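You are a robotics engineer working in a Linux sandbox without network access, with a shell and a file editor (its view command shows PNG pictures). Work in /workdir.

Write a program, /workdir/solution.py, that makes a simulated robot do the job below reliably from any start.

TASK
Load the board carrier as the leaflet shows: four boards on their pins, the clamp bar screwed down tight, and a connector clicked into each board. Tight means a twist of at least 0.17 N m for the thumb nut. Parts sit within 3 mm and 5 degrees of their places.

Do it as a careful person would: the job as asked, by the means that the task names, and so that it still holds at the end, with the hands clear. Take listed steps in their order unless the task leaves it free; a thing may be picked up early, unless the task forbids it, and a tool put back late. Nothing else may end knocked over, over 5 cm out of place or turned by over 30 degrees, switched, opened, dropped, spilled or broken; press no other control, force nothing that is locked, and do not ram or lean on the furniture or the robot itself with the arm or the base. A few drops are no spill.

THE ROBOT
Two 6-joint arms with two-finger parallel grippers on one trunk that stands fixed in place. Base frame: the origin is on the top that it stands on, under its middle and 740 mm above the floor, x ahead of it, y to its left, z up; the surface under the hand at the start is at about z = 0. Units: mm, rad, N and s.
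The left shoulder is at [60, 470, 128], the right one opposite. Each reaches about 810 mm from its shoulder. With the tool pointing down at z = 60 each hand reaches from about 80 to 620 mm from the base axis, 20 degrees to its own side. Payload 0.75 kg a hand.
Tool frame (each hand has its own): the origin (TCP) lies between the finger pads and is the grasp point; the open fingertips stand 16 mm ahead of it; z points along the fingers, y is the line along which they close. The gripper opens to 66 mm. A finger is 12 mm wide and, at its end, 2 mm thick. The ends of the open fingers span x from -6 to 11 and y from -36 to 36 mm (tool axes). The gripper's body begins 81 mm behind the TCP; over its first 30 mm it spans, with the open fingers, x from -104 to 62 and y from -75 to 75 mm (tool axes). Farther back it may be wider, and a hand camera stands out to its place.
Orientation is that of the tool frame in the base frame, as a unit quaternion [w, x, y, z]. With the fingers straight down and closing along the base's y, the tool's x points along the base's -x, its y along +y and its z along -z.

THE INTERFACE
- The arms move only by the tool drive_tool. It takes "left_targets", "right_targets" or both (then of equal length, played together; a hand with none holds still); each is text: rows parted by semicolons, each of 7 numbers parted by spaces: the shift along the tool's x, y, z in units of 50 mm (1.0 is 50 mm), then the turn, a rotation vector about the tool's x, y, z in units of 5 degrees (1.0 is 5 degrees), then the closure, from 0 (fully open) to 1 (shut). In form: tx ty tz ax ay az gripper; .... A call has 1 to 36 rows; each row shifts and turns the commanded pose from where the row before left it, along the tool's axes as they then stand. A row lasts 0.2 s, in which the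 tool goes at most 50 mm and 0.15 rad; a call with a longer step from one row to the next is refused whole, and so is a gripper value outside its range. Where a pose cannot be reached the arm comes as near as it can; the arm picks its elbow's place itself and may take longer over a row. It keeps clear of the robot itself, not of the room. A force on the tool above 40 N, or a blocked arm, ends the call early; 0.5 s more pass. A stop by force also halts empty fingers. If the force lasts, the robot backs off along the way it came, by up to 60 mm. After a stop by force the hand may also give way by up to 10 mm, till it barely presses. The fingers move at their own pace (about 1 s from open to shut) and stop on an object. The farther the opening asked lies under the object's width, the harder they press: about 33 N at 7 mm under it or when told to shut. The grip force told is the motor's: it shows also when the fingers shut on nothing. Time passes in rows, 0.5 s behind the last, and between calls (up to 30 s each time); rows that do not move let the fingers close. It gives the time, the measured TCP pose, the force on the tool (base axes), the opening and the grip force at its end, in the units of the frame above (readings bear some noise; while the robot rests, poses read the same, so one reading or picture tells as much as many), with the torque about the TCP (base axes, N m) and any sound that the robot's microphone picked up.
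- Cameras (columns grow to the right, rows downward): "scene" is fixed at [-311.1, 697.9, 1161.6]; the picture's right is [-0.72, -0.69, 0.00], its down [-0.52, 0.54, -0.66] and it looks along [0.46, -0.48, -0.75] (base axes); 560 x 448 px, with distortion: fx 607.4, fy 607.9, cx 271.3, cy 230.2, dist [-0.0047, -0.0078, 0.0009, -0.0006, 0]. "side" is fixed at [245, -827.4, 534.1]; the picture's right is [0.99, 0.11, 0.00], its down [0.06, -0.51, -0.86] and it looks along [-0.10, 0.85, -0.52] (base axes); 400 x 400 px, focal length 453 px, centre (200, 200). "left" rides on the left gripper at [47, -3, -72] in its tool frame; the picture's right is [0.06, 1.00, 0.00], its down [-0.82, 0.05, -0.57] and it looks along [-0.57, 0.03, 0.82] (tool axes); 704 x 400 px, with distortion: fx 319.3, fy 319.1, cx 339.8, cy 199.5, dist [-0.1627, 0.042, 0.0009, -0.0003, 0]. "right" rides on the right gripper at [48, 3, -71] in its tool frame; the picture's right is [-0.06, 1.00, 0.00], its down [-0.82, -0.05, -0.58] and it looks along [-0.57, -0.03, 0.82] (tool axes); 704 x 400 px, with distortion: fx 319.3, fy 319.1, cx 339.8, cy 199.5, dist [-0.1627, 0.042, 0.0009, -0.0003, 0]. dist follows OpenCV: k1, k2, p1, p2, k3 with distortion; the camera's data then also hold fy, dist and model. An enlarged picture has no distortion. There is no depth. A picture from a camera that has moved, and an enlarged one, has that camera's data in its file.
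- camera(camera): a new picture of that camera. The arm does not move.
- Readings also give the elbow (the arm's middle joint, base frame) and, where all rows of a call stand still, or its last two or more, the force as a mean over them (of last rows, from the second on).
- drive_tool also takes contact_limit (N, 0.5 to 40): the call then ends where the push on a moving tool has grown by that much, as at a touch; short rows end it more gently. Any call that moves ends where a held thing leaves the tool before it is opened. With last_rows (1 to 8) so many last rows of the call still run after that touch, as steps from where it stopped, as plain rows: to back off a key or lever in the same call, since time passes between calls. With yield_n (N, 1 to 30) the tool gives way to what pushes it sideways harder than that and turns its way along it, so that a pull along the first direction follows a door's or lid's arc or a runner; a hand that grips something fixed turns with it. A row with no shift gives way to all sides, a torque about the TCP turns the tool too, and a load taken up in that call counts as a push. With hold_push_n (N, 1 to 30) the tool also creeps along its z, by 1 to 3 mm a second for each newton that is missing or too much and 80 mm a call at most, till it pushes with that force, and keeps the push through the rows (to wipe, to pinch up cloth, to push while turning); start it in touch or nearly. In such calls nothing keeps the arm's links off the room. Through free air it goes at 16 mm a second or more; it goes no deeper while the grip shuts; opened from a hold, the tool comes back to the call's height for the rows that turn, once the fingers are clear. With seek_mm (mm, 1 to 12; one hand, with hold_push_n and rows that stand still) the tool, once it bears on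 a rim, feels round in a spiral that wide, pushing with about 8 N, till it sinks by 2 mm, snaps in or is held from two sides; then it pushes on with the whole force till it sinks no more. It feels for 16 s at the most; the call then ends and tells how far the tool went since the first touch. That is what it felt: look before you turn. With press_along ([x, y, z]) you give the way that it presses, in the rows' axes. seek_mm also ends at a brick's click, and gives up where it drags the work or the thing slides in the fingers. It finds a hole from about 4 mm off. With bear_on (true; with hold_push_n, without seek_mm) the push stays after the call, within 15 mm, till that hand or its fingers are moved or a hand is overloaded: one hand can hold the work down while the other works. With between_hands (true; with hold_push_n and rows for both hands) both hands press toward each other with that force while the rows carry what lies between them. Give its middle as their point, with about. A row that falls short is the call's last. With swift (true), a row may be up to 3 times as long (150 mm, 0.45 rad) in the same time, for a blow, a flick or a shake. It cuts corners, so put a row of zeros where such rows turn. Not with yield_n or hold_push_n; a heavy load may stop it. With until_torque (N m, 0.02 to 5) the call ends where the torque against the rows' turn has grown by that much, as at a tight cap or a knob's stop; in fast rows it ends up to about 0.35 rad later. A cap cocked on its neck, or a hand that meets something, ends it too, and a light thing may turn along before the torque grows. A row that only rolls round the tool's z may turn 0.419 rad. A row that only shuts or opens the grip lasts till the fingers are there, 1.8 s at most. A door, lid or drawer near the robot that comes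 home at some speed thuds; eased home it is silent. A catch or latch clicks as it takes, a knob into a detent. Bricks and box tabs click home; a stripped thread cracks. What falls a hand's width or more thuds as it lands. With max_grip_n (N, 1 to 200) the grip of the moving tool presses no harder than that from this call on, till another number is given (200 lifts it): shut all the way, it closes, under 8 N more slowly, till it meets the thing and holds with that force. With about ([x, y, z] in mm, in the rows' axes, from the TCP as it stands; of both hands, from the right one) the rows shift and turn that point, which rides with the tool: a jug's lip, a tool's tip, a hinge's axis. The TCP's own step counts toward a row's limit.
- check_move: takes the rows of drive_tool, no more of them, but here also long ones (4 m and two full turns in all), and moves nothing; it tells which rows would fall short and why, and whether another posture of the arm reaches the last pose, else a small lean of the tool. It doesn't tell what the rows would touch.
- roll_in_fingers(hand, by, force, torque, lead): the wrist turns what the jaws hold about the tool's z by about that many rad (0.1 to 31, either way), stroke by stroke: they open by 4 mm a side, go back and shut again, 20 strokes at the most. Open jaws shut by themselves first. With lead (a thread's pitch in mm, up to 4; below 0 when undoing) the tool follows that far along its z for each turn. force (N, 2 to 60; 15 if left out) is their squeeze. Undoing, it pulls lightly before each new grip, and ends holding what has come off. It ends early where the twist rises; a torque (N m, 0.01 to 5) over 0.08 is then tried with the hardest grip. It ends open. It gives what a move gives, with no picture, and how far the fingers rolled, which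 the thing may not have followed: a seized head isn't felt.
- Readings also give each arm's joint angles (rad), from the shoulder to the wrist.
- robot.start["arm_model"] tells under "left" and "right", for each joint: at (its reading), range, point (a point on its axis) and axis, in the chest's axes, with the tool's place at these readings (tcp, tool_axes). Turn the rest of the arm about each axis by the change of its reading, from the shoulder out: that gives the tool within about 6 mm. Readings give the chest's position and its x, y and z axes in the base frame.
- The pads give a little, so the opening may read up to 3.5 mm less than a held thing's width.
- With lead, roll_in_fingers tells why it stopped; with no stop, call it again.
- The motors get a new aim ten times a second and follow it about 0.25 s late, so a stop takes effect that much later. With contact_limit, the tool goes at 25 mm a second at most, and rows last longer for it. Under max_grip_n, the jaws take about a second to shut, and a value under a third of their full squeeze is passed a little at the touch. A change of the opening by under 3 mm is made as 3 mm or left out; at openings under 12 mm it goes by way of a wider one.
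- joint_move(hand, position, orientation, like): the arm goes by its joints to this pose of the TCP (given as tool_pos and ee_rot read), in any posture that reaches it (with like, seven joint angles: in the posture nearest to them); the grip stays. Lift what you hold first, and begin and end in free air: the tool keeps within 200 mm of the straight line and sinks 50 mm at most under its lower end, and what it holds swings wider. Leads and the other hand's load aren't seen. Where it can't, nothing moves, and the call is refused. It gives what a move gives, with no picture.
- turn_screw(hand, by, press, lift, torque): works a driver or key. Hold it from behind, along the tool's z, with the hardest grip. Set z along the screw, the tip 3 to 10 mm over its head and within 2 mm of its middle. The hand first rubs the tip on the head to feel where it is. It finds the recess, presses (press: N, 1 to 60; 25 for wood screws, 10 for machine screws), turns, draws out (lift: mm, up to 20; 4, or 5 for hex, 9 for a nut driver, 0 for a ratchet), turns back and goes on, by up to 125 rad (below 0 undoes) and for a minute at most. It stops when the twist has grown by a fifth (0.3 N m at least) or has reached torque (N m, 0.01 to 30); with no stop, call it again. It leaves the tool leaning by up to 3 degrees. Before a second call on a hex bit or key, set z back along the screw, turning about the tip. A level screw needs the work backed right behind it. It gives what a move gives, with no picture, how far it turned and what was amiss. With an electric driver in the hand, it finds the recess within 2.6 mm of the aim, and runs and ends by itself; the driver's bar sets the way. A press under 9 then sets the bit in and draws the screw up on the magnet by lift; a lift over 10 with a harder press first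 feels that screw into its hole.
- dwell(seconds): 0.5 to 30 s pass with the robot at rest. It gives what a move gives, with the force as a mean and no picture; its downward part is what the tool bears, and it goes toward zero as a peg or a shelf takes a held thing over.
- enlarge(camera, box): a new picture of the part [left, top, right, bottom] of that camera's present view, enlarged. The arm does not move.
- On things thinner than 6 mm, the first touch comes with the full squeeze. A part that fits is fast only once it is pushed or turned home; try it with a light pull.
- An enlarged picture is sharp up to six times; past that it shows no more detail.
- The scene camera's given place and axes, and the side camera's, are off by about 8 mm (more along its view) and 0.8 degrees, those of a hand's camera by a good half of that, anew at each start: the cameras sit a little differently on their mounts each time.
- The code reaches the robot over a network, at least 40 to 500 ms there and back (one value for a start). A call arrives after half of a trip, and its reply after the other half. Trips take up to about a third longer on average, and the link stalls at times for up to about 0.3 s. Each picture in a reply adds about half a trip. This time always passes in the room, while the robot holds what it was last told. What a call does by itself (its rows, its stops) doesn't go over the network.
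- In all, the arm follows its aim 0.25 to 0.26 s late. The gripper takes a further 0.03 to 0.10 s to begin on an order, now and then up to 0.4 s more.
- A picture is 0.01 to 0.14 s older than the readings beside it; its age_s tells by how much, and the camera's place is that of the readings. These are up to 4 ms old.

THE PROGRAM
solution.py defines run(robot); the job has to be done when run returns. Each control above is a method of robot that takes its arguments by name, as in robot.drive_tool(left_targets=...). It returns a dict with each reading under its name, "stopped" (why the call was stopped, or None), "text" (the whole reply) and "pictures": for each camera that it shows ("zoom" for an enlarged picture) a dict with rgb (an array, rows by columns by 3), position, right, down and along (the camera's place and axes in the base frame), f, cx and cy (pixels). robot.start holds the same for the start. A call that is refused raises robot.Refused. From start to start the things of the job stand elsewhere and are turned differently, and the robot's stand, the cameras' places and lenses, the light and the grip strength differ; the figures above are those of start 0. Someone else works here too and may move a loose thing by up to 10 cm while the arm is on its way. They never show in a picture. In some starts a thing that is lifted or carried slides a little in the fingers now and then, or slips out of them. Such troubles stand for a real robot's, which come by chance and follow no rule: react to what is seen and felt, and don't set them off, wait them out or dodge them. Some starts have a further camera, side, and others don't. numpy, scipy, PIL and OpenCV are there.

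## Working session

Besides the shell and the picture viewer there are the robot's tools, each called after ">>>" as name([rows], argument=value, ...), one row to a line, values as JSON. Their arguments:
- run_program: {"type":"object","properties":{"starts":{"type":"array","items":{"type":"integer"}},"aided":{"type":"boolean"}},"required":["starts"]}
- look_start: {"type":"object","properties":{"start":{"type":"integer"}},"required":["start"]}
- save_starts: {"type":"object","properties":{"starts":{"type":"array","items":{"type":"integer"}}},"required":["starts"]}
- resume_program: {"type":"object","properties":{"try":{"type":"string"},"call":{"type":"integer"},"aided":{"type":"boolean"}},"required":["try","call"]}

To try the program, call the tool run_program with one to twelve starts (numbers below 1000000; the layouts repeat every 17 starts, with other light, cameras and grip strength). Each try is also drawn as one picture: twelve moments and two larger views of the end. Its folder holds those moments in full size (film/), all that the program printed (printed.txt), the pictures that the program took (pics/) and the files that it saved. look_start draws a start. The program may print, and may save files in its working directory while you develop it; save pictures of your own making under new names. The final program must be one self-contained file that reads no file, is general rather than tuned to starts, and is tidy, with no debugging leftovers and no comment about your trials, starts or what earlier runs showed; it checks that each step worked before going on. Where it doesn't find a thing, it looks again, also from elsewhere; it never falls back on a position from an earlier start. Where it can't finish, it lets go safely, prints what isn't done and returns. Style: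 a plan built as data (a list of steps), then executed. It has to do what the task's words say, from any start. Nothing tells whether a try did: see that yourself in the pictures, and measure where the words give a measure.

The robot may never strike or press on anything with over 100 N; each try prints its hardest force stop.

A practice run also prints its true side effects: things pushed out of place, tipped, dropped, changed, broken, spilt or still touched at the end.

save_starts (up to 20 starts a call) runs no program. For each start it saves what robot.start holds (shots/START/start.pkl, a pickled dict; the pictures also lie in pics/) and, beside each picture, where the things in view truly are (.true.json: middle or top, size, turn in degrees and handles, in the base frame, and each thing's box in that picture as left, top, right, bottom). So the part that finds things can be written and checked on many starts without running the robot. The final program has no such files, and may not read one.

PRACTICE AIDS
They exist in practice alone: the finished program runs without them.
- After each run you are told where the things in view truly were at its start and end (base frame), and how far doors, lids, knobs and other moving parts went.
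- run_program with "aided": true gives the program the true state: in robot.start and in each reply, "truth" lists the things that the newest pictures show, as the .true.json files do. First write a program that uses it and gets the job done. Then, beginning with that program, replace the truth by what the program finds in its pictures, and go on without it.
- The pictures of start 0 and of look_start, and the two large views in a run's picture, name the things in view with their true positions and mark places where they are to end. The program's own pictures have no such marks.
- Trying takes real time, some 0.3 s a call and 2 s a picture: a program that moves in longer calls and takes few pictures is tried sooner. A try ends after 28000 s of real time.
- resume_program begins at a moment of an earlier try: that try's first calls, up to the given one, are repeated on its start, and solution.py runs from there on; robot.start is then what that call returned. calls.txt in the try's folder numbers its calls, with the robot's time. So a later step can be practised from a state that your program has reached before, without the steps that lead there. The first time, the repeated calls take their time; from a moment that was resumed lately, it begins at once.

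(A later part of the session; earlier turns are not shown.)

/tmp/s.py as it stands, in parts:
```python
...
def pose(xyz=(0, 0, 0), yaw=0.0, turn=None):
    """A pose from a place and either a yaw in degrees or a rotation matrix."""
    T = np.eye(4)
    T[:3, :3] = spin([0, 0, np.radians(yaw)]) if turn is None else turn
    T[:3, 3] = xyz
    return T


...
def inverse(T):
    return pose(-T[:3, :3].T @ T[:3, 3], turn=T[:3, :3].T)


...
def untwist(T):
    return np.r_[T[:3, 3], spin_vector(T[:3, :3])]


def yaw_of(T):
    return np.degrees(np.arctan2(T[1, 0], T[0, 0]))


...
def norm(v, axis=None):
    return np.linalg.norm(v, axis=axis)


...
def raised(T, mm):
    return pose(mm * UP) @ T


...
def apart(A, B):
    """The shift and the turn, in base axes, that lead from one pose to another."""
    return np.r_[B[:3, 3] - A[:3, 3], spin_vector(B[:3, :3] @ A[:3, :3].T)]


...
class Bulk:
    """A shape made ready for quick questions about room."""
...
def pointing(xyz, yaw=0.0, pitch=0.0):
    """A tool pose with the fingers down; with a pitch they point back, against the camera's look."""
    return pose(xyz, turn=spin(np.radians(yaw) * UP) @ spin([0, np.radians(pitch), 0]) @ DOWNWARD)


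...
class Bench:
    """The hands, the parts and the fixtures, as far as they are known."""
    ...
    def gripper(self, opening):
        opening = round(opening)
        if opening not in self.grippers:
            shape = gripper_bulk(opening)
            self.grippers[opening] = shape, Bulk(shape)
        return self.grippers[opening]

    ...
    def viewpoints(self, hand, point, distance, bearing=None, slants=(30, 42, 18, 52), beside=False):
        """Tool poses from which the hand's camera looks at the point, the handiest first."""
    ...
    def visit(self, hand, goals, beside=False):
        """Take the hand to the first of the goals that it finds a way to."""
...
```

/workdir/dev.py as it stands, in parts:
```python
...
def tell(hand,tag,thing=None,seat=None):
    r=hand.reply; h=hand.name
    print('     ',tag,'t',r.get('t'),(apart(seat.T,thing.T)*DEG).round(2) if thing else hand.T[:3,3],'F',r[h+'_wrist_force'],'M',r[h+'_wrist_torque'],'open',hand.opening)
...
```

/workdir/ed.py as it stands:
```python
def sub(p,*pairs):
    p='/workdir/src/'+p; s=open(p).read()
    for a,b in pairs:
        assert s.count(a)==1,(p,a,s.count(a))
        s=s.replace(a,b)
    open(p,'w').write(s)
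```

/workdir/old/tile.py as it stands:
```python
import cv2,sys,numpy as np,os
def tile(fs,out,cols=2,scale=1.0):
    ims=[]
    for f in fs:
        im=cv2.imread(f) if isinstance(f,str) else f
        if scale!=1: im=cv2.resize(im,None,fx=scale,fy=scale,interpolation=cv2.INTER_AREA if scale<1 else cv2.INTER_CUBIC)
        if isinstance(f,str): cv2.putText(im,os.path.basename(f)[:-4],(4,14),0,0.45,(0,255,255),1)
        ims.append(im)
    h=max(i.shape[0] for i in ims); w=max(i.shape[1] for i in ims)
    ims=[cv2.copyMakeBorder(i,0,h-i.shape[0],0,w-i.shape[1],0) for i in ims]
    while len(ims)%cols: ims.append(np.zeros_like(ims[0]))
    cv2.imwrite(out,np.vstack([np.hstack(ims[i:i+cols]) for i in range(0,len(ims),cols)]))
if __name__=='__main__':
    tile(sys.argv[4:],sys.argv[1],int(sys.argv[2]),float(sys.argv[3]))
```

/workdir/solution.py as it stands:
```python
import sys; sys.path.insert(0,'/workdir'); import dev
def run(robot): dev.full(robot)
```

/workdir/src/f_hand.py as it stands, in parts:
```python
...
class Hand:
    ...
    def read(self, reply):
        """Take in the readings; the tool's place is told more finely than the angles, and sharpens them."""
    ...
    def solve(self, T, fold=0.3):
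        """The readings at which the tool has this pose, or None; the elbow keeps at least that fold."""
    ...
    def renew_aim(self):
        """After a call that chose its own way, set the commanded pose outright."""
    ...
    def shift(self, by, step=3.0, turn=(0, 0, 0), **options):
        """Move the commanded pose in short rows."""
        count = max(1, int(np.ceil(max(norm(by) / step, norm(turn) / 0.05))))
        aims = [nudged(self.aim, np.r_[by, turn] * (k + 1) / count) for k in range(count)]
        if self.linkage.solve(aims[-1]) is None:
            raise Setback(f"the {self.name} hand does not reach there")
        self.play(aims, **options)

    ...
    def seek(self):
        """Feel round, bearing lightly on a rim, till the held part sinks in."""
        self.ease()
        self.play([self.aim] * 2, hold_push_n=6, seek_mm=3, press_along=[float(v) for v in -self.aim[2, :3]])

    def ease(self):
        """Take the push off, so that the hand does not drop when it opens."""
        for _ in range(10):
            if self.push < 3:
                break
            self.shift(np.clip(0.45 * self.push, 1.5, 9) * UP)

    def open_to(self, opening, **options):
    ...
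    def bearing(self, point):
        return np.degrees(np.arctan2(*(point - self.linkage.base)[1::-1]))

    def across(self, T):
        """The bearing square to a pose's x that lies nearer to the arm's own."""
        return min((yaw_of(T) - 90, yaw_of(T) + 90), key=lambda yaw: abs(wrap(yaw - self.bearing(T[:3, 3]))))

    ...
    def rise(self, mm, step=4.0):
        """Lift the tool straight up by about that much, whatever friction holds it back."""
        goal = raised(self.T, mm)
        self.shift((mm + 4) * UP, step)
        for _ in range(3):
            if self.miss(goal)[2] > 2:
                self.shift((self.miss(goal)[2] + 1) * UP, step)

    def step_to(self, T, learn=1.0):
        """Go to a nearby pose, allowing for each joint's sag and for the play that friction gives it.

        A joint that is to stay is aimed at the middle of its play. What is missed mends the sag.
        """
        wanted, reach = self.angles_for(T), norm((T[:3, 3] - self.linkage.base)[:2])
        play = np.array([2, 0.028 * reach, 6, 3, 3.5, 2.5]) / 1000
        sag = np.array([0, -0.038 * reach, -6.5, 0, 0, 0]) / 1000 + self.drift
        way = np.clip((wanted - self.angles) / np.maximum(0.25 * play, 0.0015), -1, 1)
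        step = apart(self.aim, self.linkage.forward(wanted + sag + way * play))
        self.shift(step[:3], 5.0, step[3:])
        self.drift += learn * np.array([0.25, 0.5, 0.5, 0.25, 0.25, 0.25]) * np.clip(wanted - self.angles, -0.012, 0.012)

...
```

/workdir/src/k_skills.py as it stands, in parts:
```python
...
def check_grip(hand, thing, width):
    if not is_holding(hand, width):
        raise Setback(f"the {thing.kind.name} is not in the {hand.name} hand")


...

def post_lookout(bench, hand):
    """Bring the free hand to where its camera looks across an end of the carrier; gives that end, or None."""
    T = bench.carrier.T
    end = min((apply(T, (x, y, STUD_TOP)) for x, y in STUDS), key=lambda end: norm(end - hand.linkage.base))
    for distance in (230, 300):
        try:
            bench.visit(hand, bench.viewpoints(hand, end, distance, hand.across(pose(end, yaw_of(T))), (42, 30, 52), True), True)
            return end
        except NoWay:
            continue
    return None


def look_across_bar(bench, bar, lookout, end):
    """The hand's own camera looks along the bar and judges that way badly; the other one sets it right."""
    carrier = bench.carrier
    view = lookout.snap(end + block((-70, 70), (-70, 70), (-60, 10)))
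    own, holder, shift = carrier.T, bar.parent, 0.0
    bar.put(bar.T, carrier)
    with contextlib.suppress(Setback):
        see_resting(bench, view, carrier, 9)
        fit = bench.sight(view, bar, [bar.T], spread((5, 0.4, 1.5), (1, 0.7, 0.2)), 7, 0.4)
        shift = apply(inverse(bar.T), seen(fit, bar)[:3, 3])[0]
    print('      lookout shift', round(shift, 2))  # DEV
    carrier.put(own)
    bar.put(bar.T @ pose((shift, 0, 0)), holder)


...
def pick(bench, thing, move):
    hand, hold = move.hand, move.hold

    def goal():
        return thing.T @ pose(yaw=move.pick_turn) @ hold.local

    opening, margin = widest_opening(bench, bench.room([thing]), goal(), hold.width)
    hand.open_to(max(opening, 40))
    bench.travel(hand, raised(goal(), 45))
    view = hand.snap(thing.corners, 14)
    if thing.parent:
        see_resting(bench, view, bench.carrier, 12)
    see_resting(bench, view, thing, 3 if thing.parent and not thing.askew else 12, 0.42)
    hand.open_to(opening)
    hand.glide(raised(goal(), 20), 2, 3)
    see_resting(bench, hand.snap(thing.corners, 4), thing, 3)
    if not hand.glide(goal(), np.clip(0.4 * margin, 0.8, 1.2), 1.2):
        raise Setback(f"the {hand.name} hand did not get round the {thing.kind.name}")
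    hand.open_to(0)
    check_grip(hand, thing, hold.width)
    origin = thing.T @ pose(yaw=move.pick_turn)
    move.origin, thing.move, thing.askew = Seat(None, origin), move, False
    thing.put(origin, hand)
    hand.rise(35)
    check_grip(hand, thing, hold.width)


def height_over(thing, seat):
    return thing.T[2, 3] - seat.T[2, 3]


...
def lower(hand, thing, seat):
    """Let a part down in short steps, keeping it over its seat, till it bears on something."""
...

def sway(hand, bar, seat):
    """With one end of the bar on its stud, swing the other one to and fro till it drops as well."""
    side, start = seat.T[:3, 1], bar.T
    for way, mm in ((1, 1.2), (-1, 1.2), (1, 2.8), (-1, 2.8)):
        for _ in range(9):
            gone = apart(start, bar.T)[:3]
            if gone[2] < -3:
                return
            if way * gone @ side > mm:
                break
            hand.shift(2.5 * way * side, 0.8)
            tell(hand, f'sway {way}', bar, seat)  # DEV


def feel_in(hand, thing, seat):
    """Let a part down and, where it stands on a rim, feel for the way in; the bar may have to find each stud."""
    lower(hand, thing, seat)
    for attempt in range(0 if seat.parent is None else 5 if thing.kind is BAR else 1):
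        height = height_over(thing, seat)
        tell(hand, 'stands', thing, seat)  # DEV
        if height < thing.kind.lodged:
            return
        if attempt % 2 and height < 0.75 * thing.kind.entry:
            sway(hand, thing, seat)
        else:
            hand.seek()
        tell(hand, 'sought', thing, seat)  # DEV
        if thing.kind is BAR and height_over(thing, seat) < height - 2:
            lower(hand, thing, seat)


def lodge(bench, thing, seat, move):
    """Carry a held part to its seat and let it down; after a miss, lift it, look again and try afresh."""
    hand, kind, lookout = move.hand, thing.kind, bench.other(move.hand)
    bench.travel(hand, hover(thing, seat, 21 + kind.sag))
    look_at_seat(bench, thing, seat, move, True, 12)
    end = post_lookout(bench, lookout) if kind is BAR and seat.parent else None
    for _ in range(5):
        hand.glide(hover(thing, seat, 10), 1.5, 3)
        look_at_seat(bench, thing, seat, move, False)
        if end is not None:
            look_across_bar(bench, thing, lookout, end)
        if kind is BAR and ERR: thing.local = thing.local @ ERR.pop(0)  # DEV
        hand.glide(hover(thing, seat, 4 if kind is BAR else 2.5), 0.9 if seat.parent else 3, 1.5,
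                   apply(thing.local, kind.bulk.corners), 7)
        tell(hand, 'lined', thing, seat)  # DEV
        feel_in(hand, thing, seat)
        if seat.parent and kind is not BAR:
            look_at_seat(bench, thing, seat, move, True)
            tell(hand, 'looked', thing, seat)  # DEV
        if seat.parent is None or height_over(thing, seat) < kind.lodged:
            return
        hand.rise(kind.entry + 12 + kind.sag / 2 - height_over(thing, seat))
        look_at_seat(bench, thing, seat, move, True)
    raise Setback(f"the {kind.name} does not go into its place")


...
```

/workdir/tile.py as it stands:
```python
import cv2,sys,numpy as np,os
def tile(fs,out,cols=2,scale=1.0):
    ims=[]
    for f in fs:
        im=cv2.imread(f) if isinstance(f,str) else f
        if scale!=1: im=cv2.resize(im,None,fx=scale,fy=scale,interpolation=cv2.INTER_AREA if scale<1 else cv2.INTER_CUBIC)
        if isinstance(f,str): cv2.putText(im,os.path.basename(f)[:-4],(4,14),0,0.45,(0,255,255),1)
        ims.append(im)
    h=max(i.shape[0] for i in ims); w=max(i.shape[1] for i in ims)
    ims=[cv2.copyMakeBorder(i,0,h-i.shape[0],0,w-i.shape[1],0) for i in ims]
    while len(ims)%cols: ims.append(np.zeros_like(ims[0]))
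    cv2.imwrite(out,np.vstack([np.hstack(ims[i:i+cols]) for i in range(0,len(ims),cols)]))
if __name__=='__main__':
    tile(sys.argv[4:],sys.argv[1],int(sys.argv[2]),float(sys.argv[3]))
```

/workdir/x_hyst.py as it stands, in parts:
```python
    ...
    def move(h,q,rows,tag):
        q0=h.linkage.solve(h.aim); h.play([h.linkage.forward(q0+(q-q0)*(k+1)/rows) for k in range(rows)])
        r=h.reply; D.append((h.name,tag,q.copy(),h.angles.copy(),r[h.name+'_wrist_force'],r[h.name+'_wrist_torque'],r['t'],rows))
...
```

View /workdir/v/a.png

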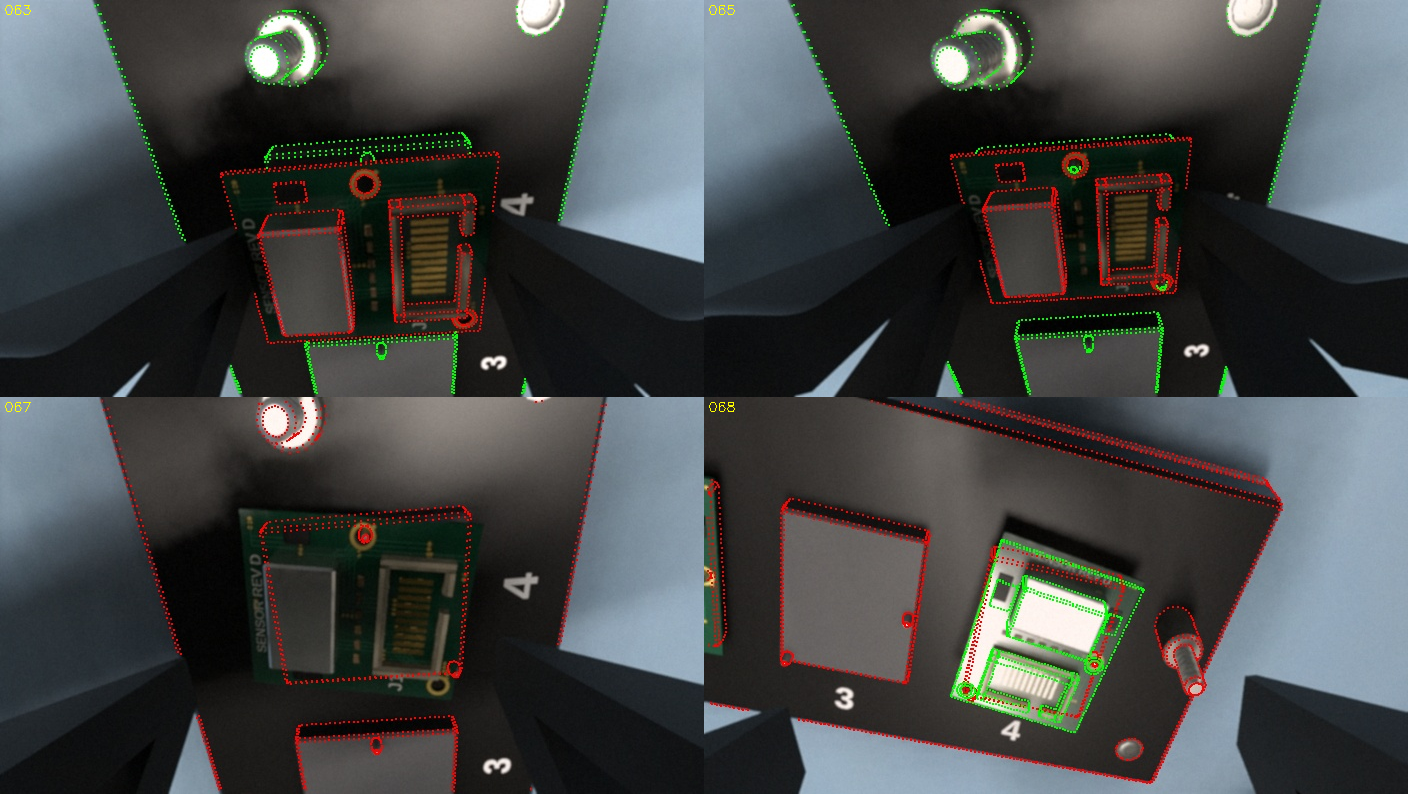

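```bash
cd /workdir && python3 - <<'E'
from ed import sub
sub('f_hand.py',('''        """Take the push off, so that the hand does not drop when it opens."""
        for _ in range(10):
            if self.push < 3:
                break
            self.shift(np.clip(0.45 * self.push, 1.5, 9) * UP)
''','''        """Take the push off without lifting, so that the hand does not drop when it opens; a short arm is stiff."""
        start = self.T
        mm_per_newton = (norm((start[:3, 3] - self.linkage.base)[:2]) / 590) ** 2
        for _ in range(10):
            if self.push < 3 or apart(start, self.T)[2] > 1.5:
                break
            self.shift(np.clip(0.65 * self.push * mm_per_newton, 1, 9) * UP)
'''))
E
sed -n '/== bar/,/^setback/p' runs/035_start44/log.txt | sed -E 's/ M \[[^]]*\]//; s/ +/ /g' | cut -c1-170 | head -46; for s in 39 40 41 42 43; do echo "## $s"; sed -n '/== bar/,/^done/p' runs/035_start$s/log.txt | grep -E "==|lined|stands|sought|lookout|seated"| sed -E 's/ M \[[^]]*\]//; s/ +/ /g' | cut -c1-130; done
```

```text
== bar right 16 0 0.5 True 232
 75 see_resti r bar f=0.96 L=319 at [414.2 -33.4 11.9] yaw 95.5 tilt 0.1 d [-0.8 0.2 -0.1 -0.1 -0. 0. ] 0.1s
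 76 see_resti r bar f=0.95 L=315 at [414. -33.9 11.7] yaw 95.4 tilt 0.1 d [-0.1 -0.5 -0.3 -0.1 -0. -0. ] 0.1s
 77 see_held r bar f=0.84 L=296 at [294.7 -27.9 97.4] yaw 90.4 tilt 2.0 d [ 0.1 0.1 -0.1 -0. -0.1 0. ] 0.1s
 78 see_resti r carri f=0.64 L=1071 at [280.4 -21.1 -0.9] yaw -89.4 tilt 0.1 d [-0.8 0.6 -0.9 0. 0.1 0. ] 0.2s
 79 see_held r bar f=0.82 L=296 at [293.6 -22. 71. ] yaw 90.7 tilt 0.1 d [ 0. -0.1 0.1 -0.1 -0. -0. ] 0.1s
 80 see_resti r carri f=0.64 L=986 at [280.4 -21.5 -1.1] yaw -89.5 tilt 0.1 d [-0. -0.4 -1.1 0.1 0.1 -0.1] 0.2s
 81 see_resti l carri f=0.56 L=2783 at [282.2 -20.9 2.6] yaw -89.4 tilt 0.3 d [ 1.8 0.6 2.6 -0.3 0.1 0.1] 0.4s
 82 look_acro l bar f=0.88 L=288 at [294.8 -18.8 73.2] yaw 90.9 tilt 0.2 d [-0.5 2.1 -1.5 0.5 0.3 0.1] 0.0s
 lookout shift 2.12
 lined t 408.1 [-0.31 0.05 21.24 0.02 0.12 0.01] F [0.7, 1.8, -1.8] open 15.2
 lower 2.5 t 410.4 [ 1.77 -0.2 19.76 0.12 -0.5 0.02] F [2.2, 2.1, 7.1] open 15.2
 lower 2.5 t 411.4 [ 1.78 -0.18 19.7 0.21 -0.55 0.02] F [1.4, 2.7, 9.3] open 15.2
 stands t 411.4 [ 1.78 -0.18 19.7 0.21 -0.55 0.02] F [1.4, 2.7, 9.3] open 15.2
 [261] drive_tool {'hold_push_n': 6, 'seek_mm': 3} stopped=stopped in row 2 (right hand): it sank and bears again, or is held from two sides; the commanded pose is now th
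 sought t 418.1 [ 1.56 1.93 9.46 -0.02 -0.11 -0.33] F [-1.4, -2.7, -0.9] open 15.2
 lower 7.0 t 421.3 [ 3. 1.98 11.75 0.75 -0.39 -0.65] F [2.5, 1.9, 0.8] open 15.2
 lower 7.0 t 423.1 [ 2.86 2.01 9.72 1.2 -0.61 -0.64] F [1.6, 1.0, 5.3] open 15.2
 lower 7.0 t 424.9 [ 2.92 2.09 9.71 1.48 -0.76 -0.64] F [-1.4, -5.0, 10.7] open 15.2
 stands t 424.9 [ 2.92 2.09 9.71 1.48 -0.76 -0.64] F [-1.4, -5.0, 10.7] open 15.2
 sway 1 t 426.4 [ 2.97 2.06 9.69 1.84 -0.95 -0.65] F [0.1, -4.8, 8.0] open 15.2
 sway 1 t 427.8 [ 3.03 2.14 9.66 1.99 -1.02 -0.76] F [1.6, -0.8, 9.8] open 15.2
 sway 1 t 429.2 [ 2.99 2.04 9.68 2.12 -1.09 -0.82] F [2.8, -0.7, 9.1] open 15.2
 sway 1 t 430.6 [ 3.07 2.21 9.68 2.22 -1.29 -0.83] F [4.4, 1.2, 7.4] open 15.2
 sway 1 t 432.0 [ 2.99 2.03 9.69 2.36 -1.46 -0.88] F [5.4, 2.6, 6.5] open 15.2
 sway 1 t 433.4 [ 1.68 2.15 9.72 2.48 -1.53 -0.85] F [5.4, 2.3, 5.8] open 15.2
 sway -1 t 434.9 [ 1.5 2.16 9.72 2.48 -1.51 -0.89] F [5.0, -0.8, 4.3] open 15.2
 sway -1 t 436.3 [ 1.4 2.25 9.72 2.48 -1.51 -0.88] F [2.9, -1.7, 3.7] open 15.2
 sway -1 t 437.7 [ 1.36 2.17 9.74 2.44 -1.49 -0.88] F [-2.3, -8.9, 2.5] open 15.2
 sway -1 t 439.1 [ 1.28 2.22 9.71 2.31 -1.42 -0.87] F [-2.7, -7.3, 0.8] open 15.2
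 sway -1 t 440.5 [ 1.24 2.24 9.71 2.23 -1.24 -0.79] F [-3.8, -10.6, 1.2] open 15.2
 sway -1 t 441.9 [ 1.29 2.28 9.64 2.02 -1.03 -0.75] F [-5.4, -12.4, 3.1] open 15.2
 sway -1 t 443.3 [ 1.37 2.29 9.64 1.93 -0.86 -0.73] F [-6.0, -11.5, 2.0] open 15.2
 sway -1 t 444.7 [ 3.05 2.39 9.77 2.01 -0.72 -1.01] F [-7.1, -13.7, 3.7] open 15.2
 sway -1 t 446.1 [ 4.1 2.29 9.47 1.86 -0.54 -1.19] F [-6.8, -13.7, 3.6] open 15.2
 sway 1 t 447.6 [ 4.38 2.28 9.48 1.88 -0.56 -1.21] F [-3.8, -7.6, 5.8] open 15.2
 sway 1 t 449.0 [ 4.5 2.25 9.48 1.84 -0.65 -1.15] F [-1.7, -5.5, 7.1] open 15.2
 sway 1 t 450.4 [ 4.6 2.16 9.47 1.83 -0.65 -1.16] F [-0.9, -4.0, 8.8] open 15.2
 sway 1 t 451.8 [ 4.71 2.24 9.46 1.96 -0.83 -1.33] F [1.3, -1.9, 11.6] open 15.2
 sway 1 t 453.2 [ 4.62 2.18 9.52 2.13 -0.96 -1.4 ] F [2.9, 0.0, 8.4] open 15.2
 sway 1 t 454.6 [ 4.65 2.24 9.51 2.16 -1.12 -1.36] F [3.6, 0.6, 8.4] open 15.2
 sway 1 t 456.0 [ 4.65 2.2 9.52 2.39 -1.34 -1.41] F [4.0, 2.1, 5.6] open 15.2
 sway 1 t 457.4 [ 4.15 2.18 9.56 2.46 -1.5 -1.27] F [5.8, 3.3, 7.5] open 15.2
 sway 1 t 458.9 [ 2.76 2.47 9.67 2.59 -1.62 -1.19] F [6.9, 3.3, 6.8] open 15.2
 sway -1 t 460.3 [ 2.45 2.42 9.65 2.59 -1.61 -1.17] F [4.8, 0.0, 2.8] open 15.2
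 sway -1 t 461.7 [ 2.31 2.35 9.76 2.55 -1.59 -1.05] F [1.3, -3.4, 1.8] open 15.2
## 39
== bar left 16 0 0.2 True 209
 lookout shift 2.55
 lined t 442.7 [ 0.25 -0.3 22.48 -0.14 -0.16 -0. ] F [0.1, 0.0, 0.3] open 15.3
 stands t 446.3 [-1.13 0.23 18.42 -0.04 0.24 -0.12] F [-1.2, 1.2, 12.2] open 15.3
 sought t 455.3 [ 1.84 -2.83 -0.52 0.57 0.48 -0.15] F [0.9, -2.1, 7.0] open 15.3
 stands t 463.6 [ 1.49 -2.72 -0.11 -1.94 -0.53 -0.21] F [1.2, -2.0, 8.1] open 15.3
 seated t 470.0 [-0.12 1.78 1.28 0.03 -0.14 -0.1 ] F [0.6, -2.1, -3.3] open 32.3
## 40
== bar right 16 0 0.0 True 259
 lookout shift 6.86
 lined t 508.5 [-0.59 0.05 22.65 -0.05 -0.05 -0.13] F [0.8, 0.3, -2.1] open 15.4
 stands t 512.6 [ 0.83 0.61 19.36 0.45 -0.05 -0.15] F [-0.1, 0.0, 7.3] open 15.4
 sought t 532.0 [ 1.51 2.63 19.08 0.68 -0.04 -0.23] F [-1.1, 3.6, 10.2] open 15.4
 stands t 532.0 [ 1.51 2.63 19.08 0.68 -0.04 -0.23] F [-1.1, 3.6, 10.2] open 15.4
 sought t 542.7 [-1.98 7.2 -0.16 -0.33 0.21 -0.02] F [0.5, 1.5, 3.1] open 15.4
 stands t 551.6 [-1.13 5.71 0.62 3.24 -0.78 0.16] F [-1.7, -0.7, 9.8] open 15.4
 seated t 558.4 [ 0.86 -2.02 0.67 -0.1 0.47 -0.05] F [0.4, 0.3, -4.8] open 26.2
## 41
== bar left 16 0 0.0 True 255
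 lookout shift 2.26
 lined t 536.2 [ 0.05 0.55 22.61 -0.12 0.15 0.04] F [0.8, -2.1, 1.2] open 15.4
 stands t 548.5 [-0.09 -1.57 -0.39 -0.59 -0.43 0.01] F [-0.7, 0.7, 13.0] open 15.4
 seated t 556.2 [ 1.4 1.56 0.27 -0.39 -0.2 0.09] F [0.6, -0.8, -2.5] open 32.2
## 42
== bar right 16 0 0.0 True 257
 lookout shift -1.05
 lined t 517.0 [ 0.12 0.48 23.66 0.18 0.07 -0.15] F [-0.3, 0.4, 2.3] open 15.3
 stands t 527.6 [0.21 0.73 0.47 0.41 0.03 0.03] F [-0.4, -3.9, 18.9] open 15.3
 seated t 533.1 [ 0.25 -3.71 2.25 -0.09 0.43 0.04] F [-0.2, 0.5, -4.1] open 32.3
## 43
== bar right 16 0 0.0 True 316
 lookout shift 4.32
 lined t 679.2 [ 0.48 0.44 22.54 0.14 -0.05 -0.05] F [-0.1, -1.1, 0.2] open 15.1
 stands t 687.5 [-0.52 1.15 1.61 0.37 -0.09 0.25] F [-1.5, -2.2, 15.5] open 15.1
 seated t 693.2 [ 4.71 -2.75 3.43 -0.09 0.41 0.25] F [0.8, 0.9, -4.5] open 32.2
```

```bash
cd /workdir && for s in 39 40 41 43; do echo "## $s"; sed -n '/== bar/,/lined/p' runs/035_start$s/log.txt | sed -E 's/ M \[[^]]*\]//; s/ +/ /g' | cut -c1-130; done; for s in 39 40 41 42 43 44; do n=$(grep -m1 -B1 " look_acro" runs/035_start$s/log.txt | head -1 | awk '{printf "%03d",$1}'); echo runs/035_start$s/o/$n.jpg; done > /tmp/l; python3 tile.py v/a.png 2 1.0 $(cat /tmp/l)
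```

```text
## 39
== bar left 16 0 0.2 True 209
 75 see_resti l bar f=0.96 L=336 at [434.4 68. 10.6] yaw 92.0 tilt 0.0 d [-1. 1.5 -1.4 -0. 0. -0.1] 0.1s
 76 see_resti l bar f=0.95 L=320 at [434.3 67.7 10.1] yaw 92.1 tilt 0.1 d [-0.1 -0.3 -0.5 -0.1 -0. 0.1] 0.1s
 77 see_held l bar f=0.79 L=300 at [166.3 34.6 90.1] yaw -72.4 tilt 1.9 d [-0.5 -0.5 -0.3 0.1 -0.2 -0. ] 0.1s
 78 see_resti l carri f=0.70 L=1074 at [179.6 34.6 0.2] yaw 107.8 tilt 0.7 d [-0.1 -0.7 0.2 -0.5 0.5 -0.2] 0.2s
 79 see_held l bar f=0.89 L=300 at [168.3 32.2 71.2] yaw -72.3 tilt 0.6 d [-0.1 0.3 -0.2 -0.1 -0. 0. ] 0.1s
 80 see_resti l carri f=0.63 L=1076 at [179.3 34.9 0.8] yaw 107.7 tilt 0.3 d [-0.3 0.3 0.8 -0.3 0.1 -0.1] 0.2s
 81 see_resti r carri f=0.58 L=2836 at [182.4 33.6 -0.4] yaw 107.3 tilt 0.5 d [ 3.1 -1.3 -0.4 0.1 -0.5 -0.4] 0.4s
 82 look_acro r bar f=0.95 L=154 at [171.2 28. 70.7] yaw -72.6 tilt 0.6 d [ 0.5 -2.5 0.8 -0.4 0. 0.1] 0.0s
 lookout shift 2.55
 lined t 442.7 [ 0.25 -0.3 22.48 -0.14 -0.16 -0. ] F [0.1, 0.0, 0.3] open 15.3
## 40
== bar right 16 0 0.0 True 259
 99 see_resti r bar f=0.96 L=346 at [342.2 -91.6 14.5] yaw 103.5 tilt 0.1 d [ 0.7 -0.1 2.5 -0.1 -0. -0.2] 0.1s
100 see_resti r bar f=0.92 L=328 at [342.3 -92.1 14.7] yaw 103.5 tilt 0.1 d [ 0.1 -0.5 0.2 -0.1 -0. -0. ] 0.1s
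101 see_held r bar f=0.82 L=307 at [168.5 -37.3 88.2] yaw 105.7 tilt 3.0 d [ 0.3 0.9 -0.2 0.1 0.3 -0.1] 0.1s
102 see_resti r carri f=0.62 L=1193 at [182.2 -31.4 -0.2] yaw 105.8 tilt 0.6 d [-0.3 0.2 -0.2 -0. -0.6 -0. ] 0.2s
103 see_held r bar f=0.89 L=309 at [170. -35.1 72.8] yaw 106.1 tilt 0.8 d [-0. 0.2 0. -0. -0. -0. ] 0.1s
104 see_resti r carri f=0.61 L=1221 at [182.3 -31.6 -0.3] yaw 105.8 tilt 0.6 d [ 0.2 -0.2 -0.3 -0. -0.6 -0. ] 0.2s
105 see_resti l carri f=0.53 L=2832 at [183.6 -32.6 -1.1] yaw 106.2 tilt 0.9 d [ 1.2 -1. -1.1 -0.2 -0.8 0.4] 0.4s
106 look_acro l bar f=0.89 L=154 at [168.7 -29.5 75.2] yaw 106.6 tilt 1.4 d [-2.2 6.5 3.2 1.1 -0.3 0.1] 0.0s
 lookout shift 6.86
 lined t 508.5 [-0.59 0.05 22.65 -0.05 -0.05 -0.13] F [0.8, 0.3, -2.1] open 15.4
## 41
== bar left 16 0 0.0 True 255
 87 see_resti l bar f=0.97 L=319 at [414.7 92.5 13.6] yaw 93.5 tilt 0.0 d [ 0.4 0.1 1.6 -0. 0. 0.1] 0.1s
 88 see_resti l bar f=0.96 L=313 at [414.8 92.9 13.9] yaw 93.5 tilt 0.1 d [ 0.1 0.4 0.2 -0. -0. 0.1] 0.1s
 89 see_held l bar f=0.84 L=296 at [228.5 48.4 91.5] yaw -124.5 tilt 2.0 d [-0.1 0.5 -2.4 0.2 -0.2 0.1] 0.1s
 90 see_resti l carri f=0.67 L=1020 at [218. 48. 1.3] yaw -124.9 tilt 0.5 d [-1.2 0.8 1.3 0.5 -0.1 0.1] 0.2s
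 91 see_held l bar f=0.89 L=293 at [227.8 41.7 72.9] yaw -124.8 tilt 0.7 d [ 0.1 0.1 0. -0. 0. 0. ] 0.1s
 92 see_resti l carri f=0.58 L=1042 at [217.8 48. 1.2] yaw -124.9 tilt 0.4 d [-0.3 0. 1.2 0.4 -0.1 -0. ] 0.2s
 93 see_resti r carri f=0.58 L=3328 at [217.7 49. -0.5] yaw -125.2 tilt 0.5 d [-0. 1. -0.5 -0.2 -0.5 -0.3] 0.4s
 94 look_acro r bar f=0.89 L=241 at [226.2 41.2 72.5] yaw -125.0 tilt 0.2 d [-0.9 -2.1 1.2 0. 0.5 0.2] 0.0s
 lookout shift 2.26
 lined t 536.2 [ 0.05 0.55 22.61 -0.12 0.15 0.04] F [0.8, -2.1, 1.2] open 15.4
## 43
== bar right 16 0 0.0 True 316
113 see_resti r bar f=0.89 L=337 at [ 426.3 -123.1 12.2] yaw 73.1 tilt 0.0 d [ 3.2 -0.4 0.2 0. -0. -0.1] 0.1s
114 see_resti r bar f=0.86 L=317 at [ 426.3 -122.4 11.5] yaw 73.1 tilt 0.1 d [-0. 0.7 -0.7 0.1 -0. -0. ] 0.1s
115 see_held r bar f=0.76 L=293 at [ 177.9 -211.2 95.9] yaw 155.4 tilt 1.0 d [ 1.2 -0.7 0.4 0.3 0.3 -0.1] 0.1s
116 see_resti r carri f=0.52 L=1143 at [ 178.5 -196.9 0.3] yaw 155.4 tilt 0.6 d [-1. -0.4 0.3 -0.4 -0.5 -0.2] 0.3s
117 see_held r bar f=0.75 L=296 at [ 173.4 -208.6 72.4] yaw 155.3 tilt 0.5 d [ 0.3 -0. -0.1 0. 0.1 -0. ] 0.1s
118 see_resti r carri f=0.55 L=1102 at [ 178.3 -196.5 -0.9] yaw 155.5 tilt 0.6 d [-0.2 0.3 -0.9 0.5 -0.3 0.1] 0.3s
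119 see_resti l carri f=0.48 L=3376 at [ 181.3 -195.3 0.4] yaw 156.1 tilt 0.3 d [ 3. 1.2 0.4 -0.2 -0.2 0.6] 0.4s
120 look_acro l bar f=0.75 L=446 at [ 172.8 -204.8 72.1] yaw 155.9 tilt 1.7 d [-3.9 1.8 -1.6 -0.6 -0.2 -0. ] 0.0s
 lookout shift 4.32
 lined t 679.2 [ 0.48 0.44 22.54 0.14 -0.05 -0.05] F [-0.1, -1.1, 0.2] open 15.1
```

View /workdir/v/a.png

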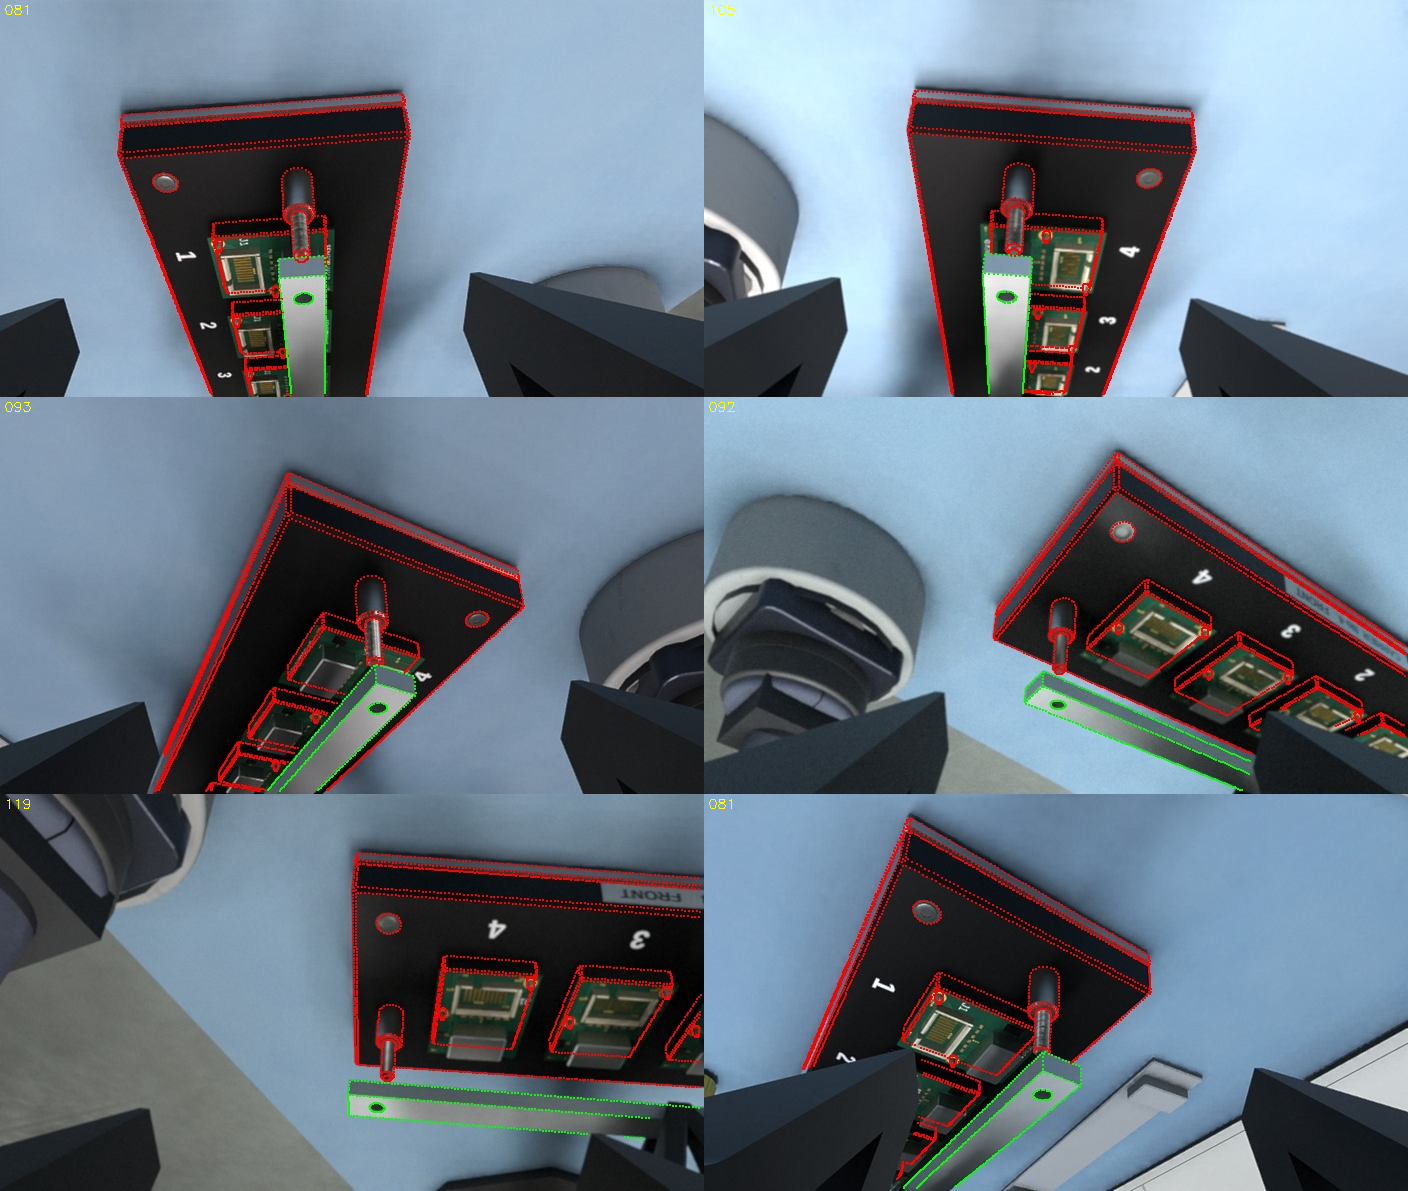

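```bash
cd /workdir && grep -E "lined|stands|sought|^(try|case|err|==)|sway" runs/034_start36/log.txt | sed -E 's/ M \[[^]]*\]//; s/ +/ /g; s/ open.*//' | awk '/sway/{n++; next} {if(n) print "   (" n " sways)"; n=0; print}' | cut -c1-110; cat x_bar.py
```

```text
== err 0 1.5 0.65
 lined t 495.6 [-0.5 0.12 21.79 0.11 -0.06 -0.03] F [1.3, 2.5, 0.6]
 stands t 503.8 [ 0.8 0.91 9.46 0.87 -0.5 -0.31] F [-3.6, -7.9, 18.9]
 sought t 515.3 [-2.5 -0.26 0.35 -2.57 -0.24 0.47] F [-1.8, -1.9, -0.9]
 stands t 521.9 [-1.04 1.73 1.29 0.9 -0.92 0.27] F [-2.6, -3.4, 7.4]
== err 0 -1.5 0.65
 lined t 559.7 [ 0.43 0.2 21.88 0.08 -0.31 0.03] F [0.1, -1.0, -1.8]
 stands t 571.9 [ 1.05 1. 0.96 1.17 -0.5 -0.11] F [-0.5, -2.6, 13.8]
== err 0 1.5 -0.65
 lined t 612.9 [ 0.54 -0.64 21.36 -0.18 0.06 -0.04] F [3.6, 5.5, -1.8]
 stands t 621.5 [ 0.26 1.99 9.58 1.12 -0.87 -0.17] F [1.3, 0.8, 9.4]
 sought t 628.5 [-2.58 1.17 0.23 1.21 -0.49 -0.91] F [0.9, 0.0, 1.3]
 stands t 636.4 [-0.48 2.31 0.3 1.23 -0.57 -0.7 ] F [-5.8, -9.0, 16.9]
== err 0 -1.8 -0.8
 lined t 682.0 [-0.04 -0.28 21.58 0.11 -0.08 -0.19] F [0.8, 2.0, -0.4]
 stands t 686.9 [ 2.18 2.95 18.52 0.9 -0.34 0.17] F [2.1, 1.3, 10.5]
 sought t 695.6 [ 0.26 2.77 10.19 0.64 -0.14 -0.43] F [-3.1, -3.8, -0.6]
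 stands t 701.9 [ 0.59 3.06 8.24 1.61 -0.8 -0.27] F [-2.2, -3.8, 10.6]
   (15 sways)
 sought t 722.5 [ 2.39 2.48 1.44 1.19 -0.24 -0.47] F [-7.0, -7.6, 0.8]
 stands t 729.1 [ 1.8 3.17 -0.55 1.34 -0.85 -0.47] F [3.5, 6.6, 7.3]
== err -2 -1.5 0
 lined t 770.5 [ 0.22 0.61 23.97 0.24 -0.13 0.13] F [1.5, 1.5, 1.1]
 stands t 774.2 [ 1.32 -0.33 19.17 0.18 -0.02 0.12] F [-0.8, -2.8, 9.9]
 sought t 794.5 [ 1.88 -1.82 0.62 -0.03 1.09 1.06] F [-8.2, -4.9, 5.6]
 stands t 800.7 [ 2.02 -0.37 0.56 0.75 -0.63 0.57] F [-5.1, -2.5, 10.1]
== err 0 0 1.1
 lined t 841.3 [-0.49 0.21 22.78 0.04 0.08 -0.06] F [-2.2, -3.4, -3.1]
 stands t 849.9 [ 0.91 0.68 9.65 1.07 -0.9 -0.18] F [-0.1, -1.8, 11.6]
 sought t 855.9 [-0.99 0.37 0.63 -1.43 -0.57 0.31] F [-2.3, -1.6, -2.4]
 stands t 863.9 [ 0.77 2.14 1.81 1.51 -0.9 0.31] F [-0.7, -1.9, 5.7]
== err 3.5 0 0
 lined t 901.7 [ 0.12 -0.01 23. -0.03 0.09 -0.17] F [-3.4, -4.9, -1.2]
 stands t 904.5 [ 0.54 -0.18 19.68 0.23 -0.22 0.06] F [1.9, 3.7, 8.2]
 sought t 911.8 [ 0.28 4.75 10.05 -0.97 -0.61 0.1 ] F [-2.9, -4.3, -0.8]
 stands t 924.6 [-1.13 3.77 1.53 3.57 -1.59 -0.14] F [3.5, 10.0, 7.0]
== err 0 2 0.9
 lined t 961.7 [ 0.08 0.57 22.55 0.07 0.06 -0.02] F [2.8, 5.0, -1.1]
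 stands t 971.1 [ 0.4 0.9 9.56 1.03 -0.92 -0.24] F [-0.7, -1.6, 13.5]
 sought t 982.7 [-2.4 0.43 0.5 -0.17 -0.53 0.72] F [-1.6, -2.7, -1.7]
 stands t 987.1 [-1.42 2.06 1.62 0.56 -0.29 0.37] F [-3.9, -6.5, 7.5]
from dev import *
import dev
def go(robot,name,n,errs):
    sys.stdout=open('log.txt','w',buffering=1); watch(); robot=Spy(robot); b,plan=unck(robot,name,n)
    for h in b.hands: h.drift=np.zeros(6)
    seat=plan[0][3]; th,stop,m=next_leg(b,BAR,seat); pick(b,th,m); target=Seat(stop.parent,stop.local@pose(yaw=m.seat_turn))
    for x,y,yaw in errs:
        print('== err',x,y,yaw); dev.ERR[:]=[pose((x,y,0),yaw)]
        lodge(b,th,target,m); print('   TRUTH',[(t['centre'],t['yaw'],t['foot_top_z']) for t in robot.truth if t['name'] in('clamp bar','board carrier')])
        m.hand.ease(); m.hand.open_to(30); m.hand.rise(38); th.put(target.T,b.carrier); see_resting(b,m.hand.snap(th.corners,6),b.carrier,4); m.hand.glide(th.T@m.hold.local,0.8); m.hand.open_to(0); th.put(th.T,m.hand); m.hand.step_to(m.hand.T,0)
        for k in range(8): m.hand.step_to(raised(target.T,4*k+4)@inverse(th.local),0.3)
        tell(m.hand,'lifted',th,target)
```

```bash
cd /workdir && python3 - <<'E'
from ed import sub
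s=open('src/k_skills.py').read()
a=s.index('def sway('); b=s.index('def lodge(')
s=s[:a]+'''def feel_in(hand, thing, seat):
    """Let a part down and, where it stands on a rim, feel for the way in; the bar may have to find each stud."""
    lower(hand, thing, seat)
    for attempt in range(0 if seat.parent is None else 5 if thing.kind is BAR else 1):
        height = height_over(thing, seat)
        tell(hand, 'stands', thing, seat)  # DEV
        if height < thing.kind.lodged or (attempt > 1 and height > thing.kind.entry - 3):
            return
        hand.seek()
        tell(hand, 'sought', thing, seat)  # DEV


'''+s[b:]
open('src/k_skills.py','w').write(s)
sub('k_skills.py',
('''    for distance in (230, 300):
        try:
            bench.visit(hand, bench.viewpoints(hand, end, distance, hand.across(pose(end, yaw_of(T))), (42, 30, 52), True), True)
            return end
        except NoWay:
            continue
    return None
''','''    goals = [goal for distance in (230, 300)
             for goal in bench.viewpoints(hand, end, distance, hand.across(pose(end, yaw_of(T))), (42, 30, 52, 18), True)]
    goals.sort(key=lambda goal: round(lengthwise(T, (goal @ hand.mount)[:3, 3], end) / 0.15))
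    with contextlib.suppress(NoWay):
        bench.visit(hand, goals, True)
        return end
    return None
'''),
('''def post_lookout(''','''def lengthwise(T, eye, point):
    """What share of a line of sight runs along a pose's x."""
    return abs((point - eye) @ T[:3, 0]) / norm(point - eye)


def post_lookout('''),
('''    """The hand's own camera looks along the bar and judges that way badly; the other one sets it right."""''',
 '''    """The hand's own camera looks along the bar and judges that way badly; the other one counts as far as it looks across."""'''),
('''    print('      lookout shift', round(shift, 2))  # DEV
''','''    print('      lookout shift', round(shift, 2), round(lengthwise(own, view.eye, end), 2))  # DEV
    shift /= 1.15 + 12 * lengthwise(own, view.eye, end) ** 2
'''),
('''        hand.rise(kind.entry + 12 + kind.sag / 2 - height_over(thing, seat))
''','''        hand.draw_up(kind.entry + 2 - height_over(thing, seat))
        hand.rise(10 + kind.sag / 2)
'''),
('''    origin = thing.T @ pose(yaw=move.pick_turn)
''','''    origin, caught = thing.T @ pose(yaw=move.pick_turn), thing.kind.entry if thing.parent else 0
'''),
('''    hand.rise(35)
    check_grip(hand, thing, hold.width)
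''','''    hand.draw_up(caught)
    hand.rise(35)
    check_grip(hand, thing, hold.width)
'''),
)
sub('f_hand.py',('''    def step_to(self''','''    def draw_up(self, mm):
        """Lift the tool along a straight line in short steps, as is needed to get off pins and studs."""
        if mm > 0:
            self.ease()
            self.renew_aim()
            start = self.T
            for height in np.arange(4, mm + 4, 4):
                self.step_to(raised(start, height), 0.3)

    def step_to(self'''))
E
cat > x_self.py <<'E'
from dev import *
def rows(h,aims):
    out=[]; a=h.aim
    for T in aims:
        st=untwist(inverse(a)@T); a=T
        out.append(" ".join(f"{v:.6f}" for v in (*st[:3]/50,*np.degrees(st[3:])/5,0.45)))
    return "; ".join(out)
def go(robot):
    sys.stdout=open('log.txt','w',buffering=1); b=Bench(robot); h=b.hands[1]; res=[]
    room=Bulk(b.robot_bulk)
    for place in [(166,-331),(150,-350),(135,-370),(185,-310),(54,-153),(100,-100),(130,-40),(150,20)]:
        p=np.r_[place,72.0]; be=h.bearing(p)
        aims=[pointing(p,be+d) for d in range(-150,151,15)]
        print(place,'r',norm(p[:2]-h.linkage.base[:2]).round(),h.linkage.solve(aims[10]),h.solve(aims[10],0.4) is not None)
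        print('  gaps',[round(room.gap(b.gripper(36)[1],T,40)) for T in aims])
        r=robot.check_move(right_targets=rows(h,[raised(aims[10],100),aims[10],aims[5]]+aims))
        print('  ',r['text'][:1500])
    print(h.linkage.limits,h.linkage.base)
E
echo "import sys; sys.path.insert(0,'/workdir'); import x_self
def run(robot): x_self.go(robot)" > solution.py
```

```text
(no output)
```

>>> run_program(starts=[42], aided=true)

```text
start 42: the program ran to its end; ended at 2 s after 8 calls; force stops 0; side effects: none; picture: runs/036_start42/film.png
truly, at the start (base frame, mm): board carrier middle [145.0, -199.0, 31.0], turned 105.0 degrees; sensor board middle [245.0, 218.0, 17.0], turned -76.0 degrees; sensor board middle [261.0, 145.0, 17.0], turned -81.0 degrees; sensor board middle [327.0, 235.0, 17.0], turned -79.0 degrees; sensor board middle [343.0, 163.0, 17.0], turned -75.0 degrees; clamp bar middle [332.0, -223.0, 17.0], turned -110.0 degrees; sensor connector middle [474.0, -215.0, 19.0], turned -115.0 degrees; sensor connector middle [378.0, -418.0, 19.0], turned -161.0 degrees; sensor connector middle [503.0, -447.0, 19.0], turned 147.0 degrees; sensor connector middle [428.0, -409.0, 19.0], turned -121.0 degrees; thumb nut middle [464.0, -122.0, 7.0], turned 163.0 degrees; thumb nut middle [381.0, -509.0, 7.0], turned 31.0 degrees; scorched sensor plug middle [414.0, 530.0, 19.0], turned -84.0 degrees; red scrap tray middle [315.0, 360.0, 15.0], turned -90.0 degrees; sensor unit leaflet middle [603.0, 560.0, 133.0], turned -90.0 degrees; board rest middle [294.0, 190.0, 6.0], turned -78.0 degrees
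truly, at the end (base frame, mm): board carrier middle [145.0, -199.0, 31.0], turned 105.0 degrees; sensor board middle [245.0, 218.0, 17.0], turned -76.0 degrees; sensor board middle [261.0, 145.0, 17.0], turned -81.0 degrees; sensor board middle [327.0, 235.0, 17.0], turned -79.0 degrees; sensor board middle [343.0, 163.0, 17.0], turned -75.0 degrees; clamp bar middle [332.0, -223.0, 17.0], turned -110.0 degrees; sensor connector middle [474.0, -215.0, 19.0], turned -115.0 degrees; sensor connector middle [378.0, -418.0, 19.0], turned -161.0 degrees; sensor connector middle [503.0, -447.0, 19.0], turned 147.0 degrees; sensor connector middle [428.0, -409.0, 19.0], turned -121.0 degrees; thumb nut middle [464.0, -122.0, 7.0], turned 163.0 degrees; thumb nut middle [381.0, -509.0, 7.0], turned 31.0 degrees; scorched sensor plug middle [414.0, 530.0, 19.0], turned -84.0 degrees; red scrap tray middle [315.0, 360.0, 15.0], turned -90.0 degrees; sensor unit leaflet middle [603.0, 560.0, 133.0], turned -90.0 degrees; board rest middle [294.0, 190.0, 6.0], turned -78.0 degrees
```

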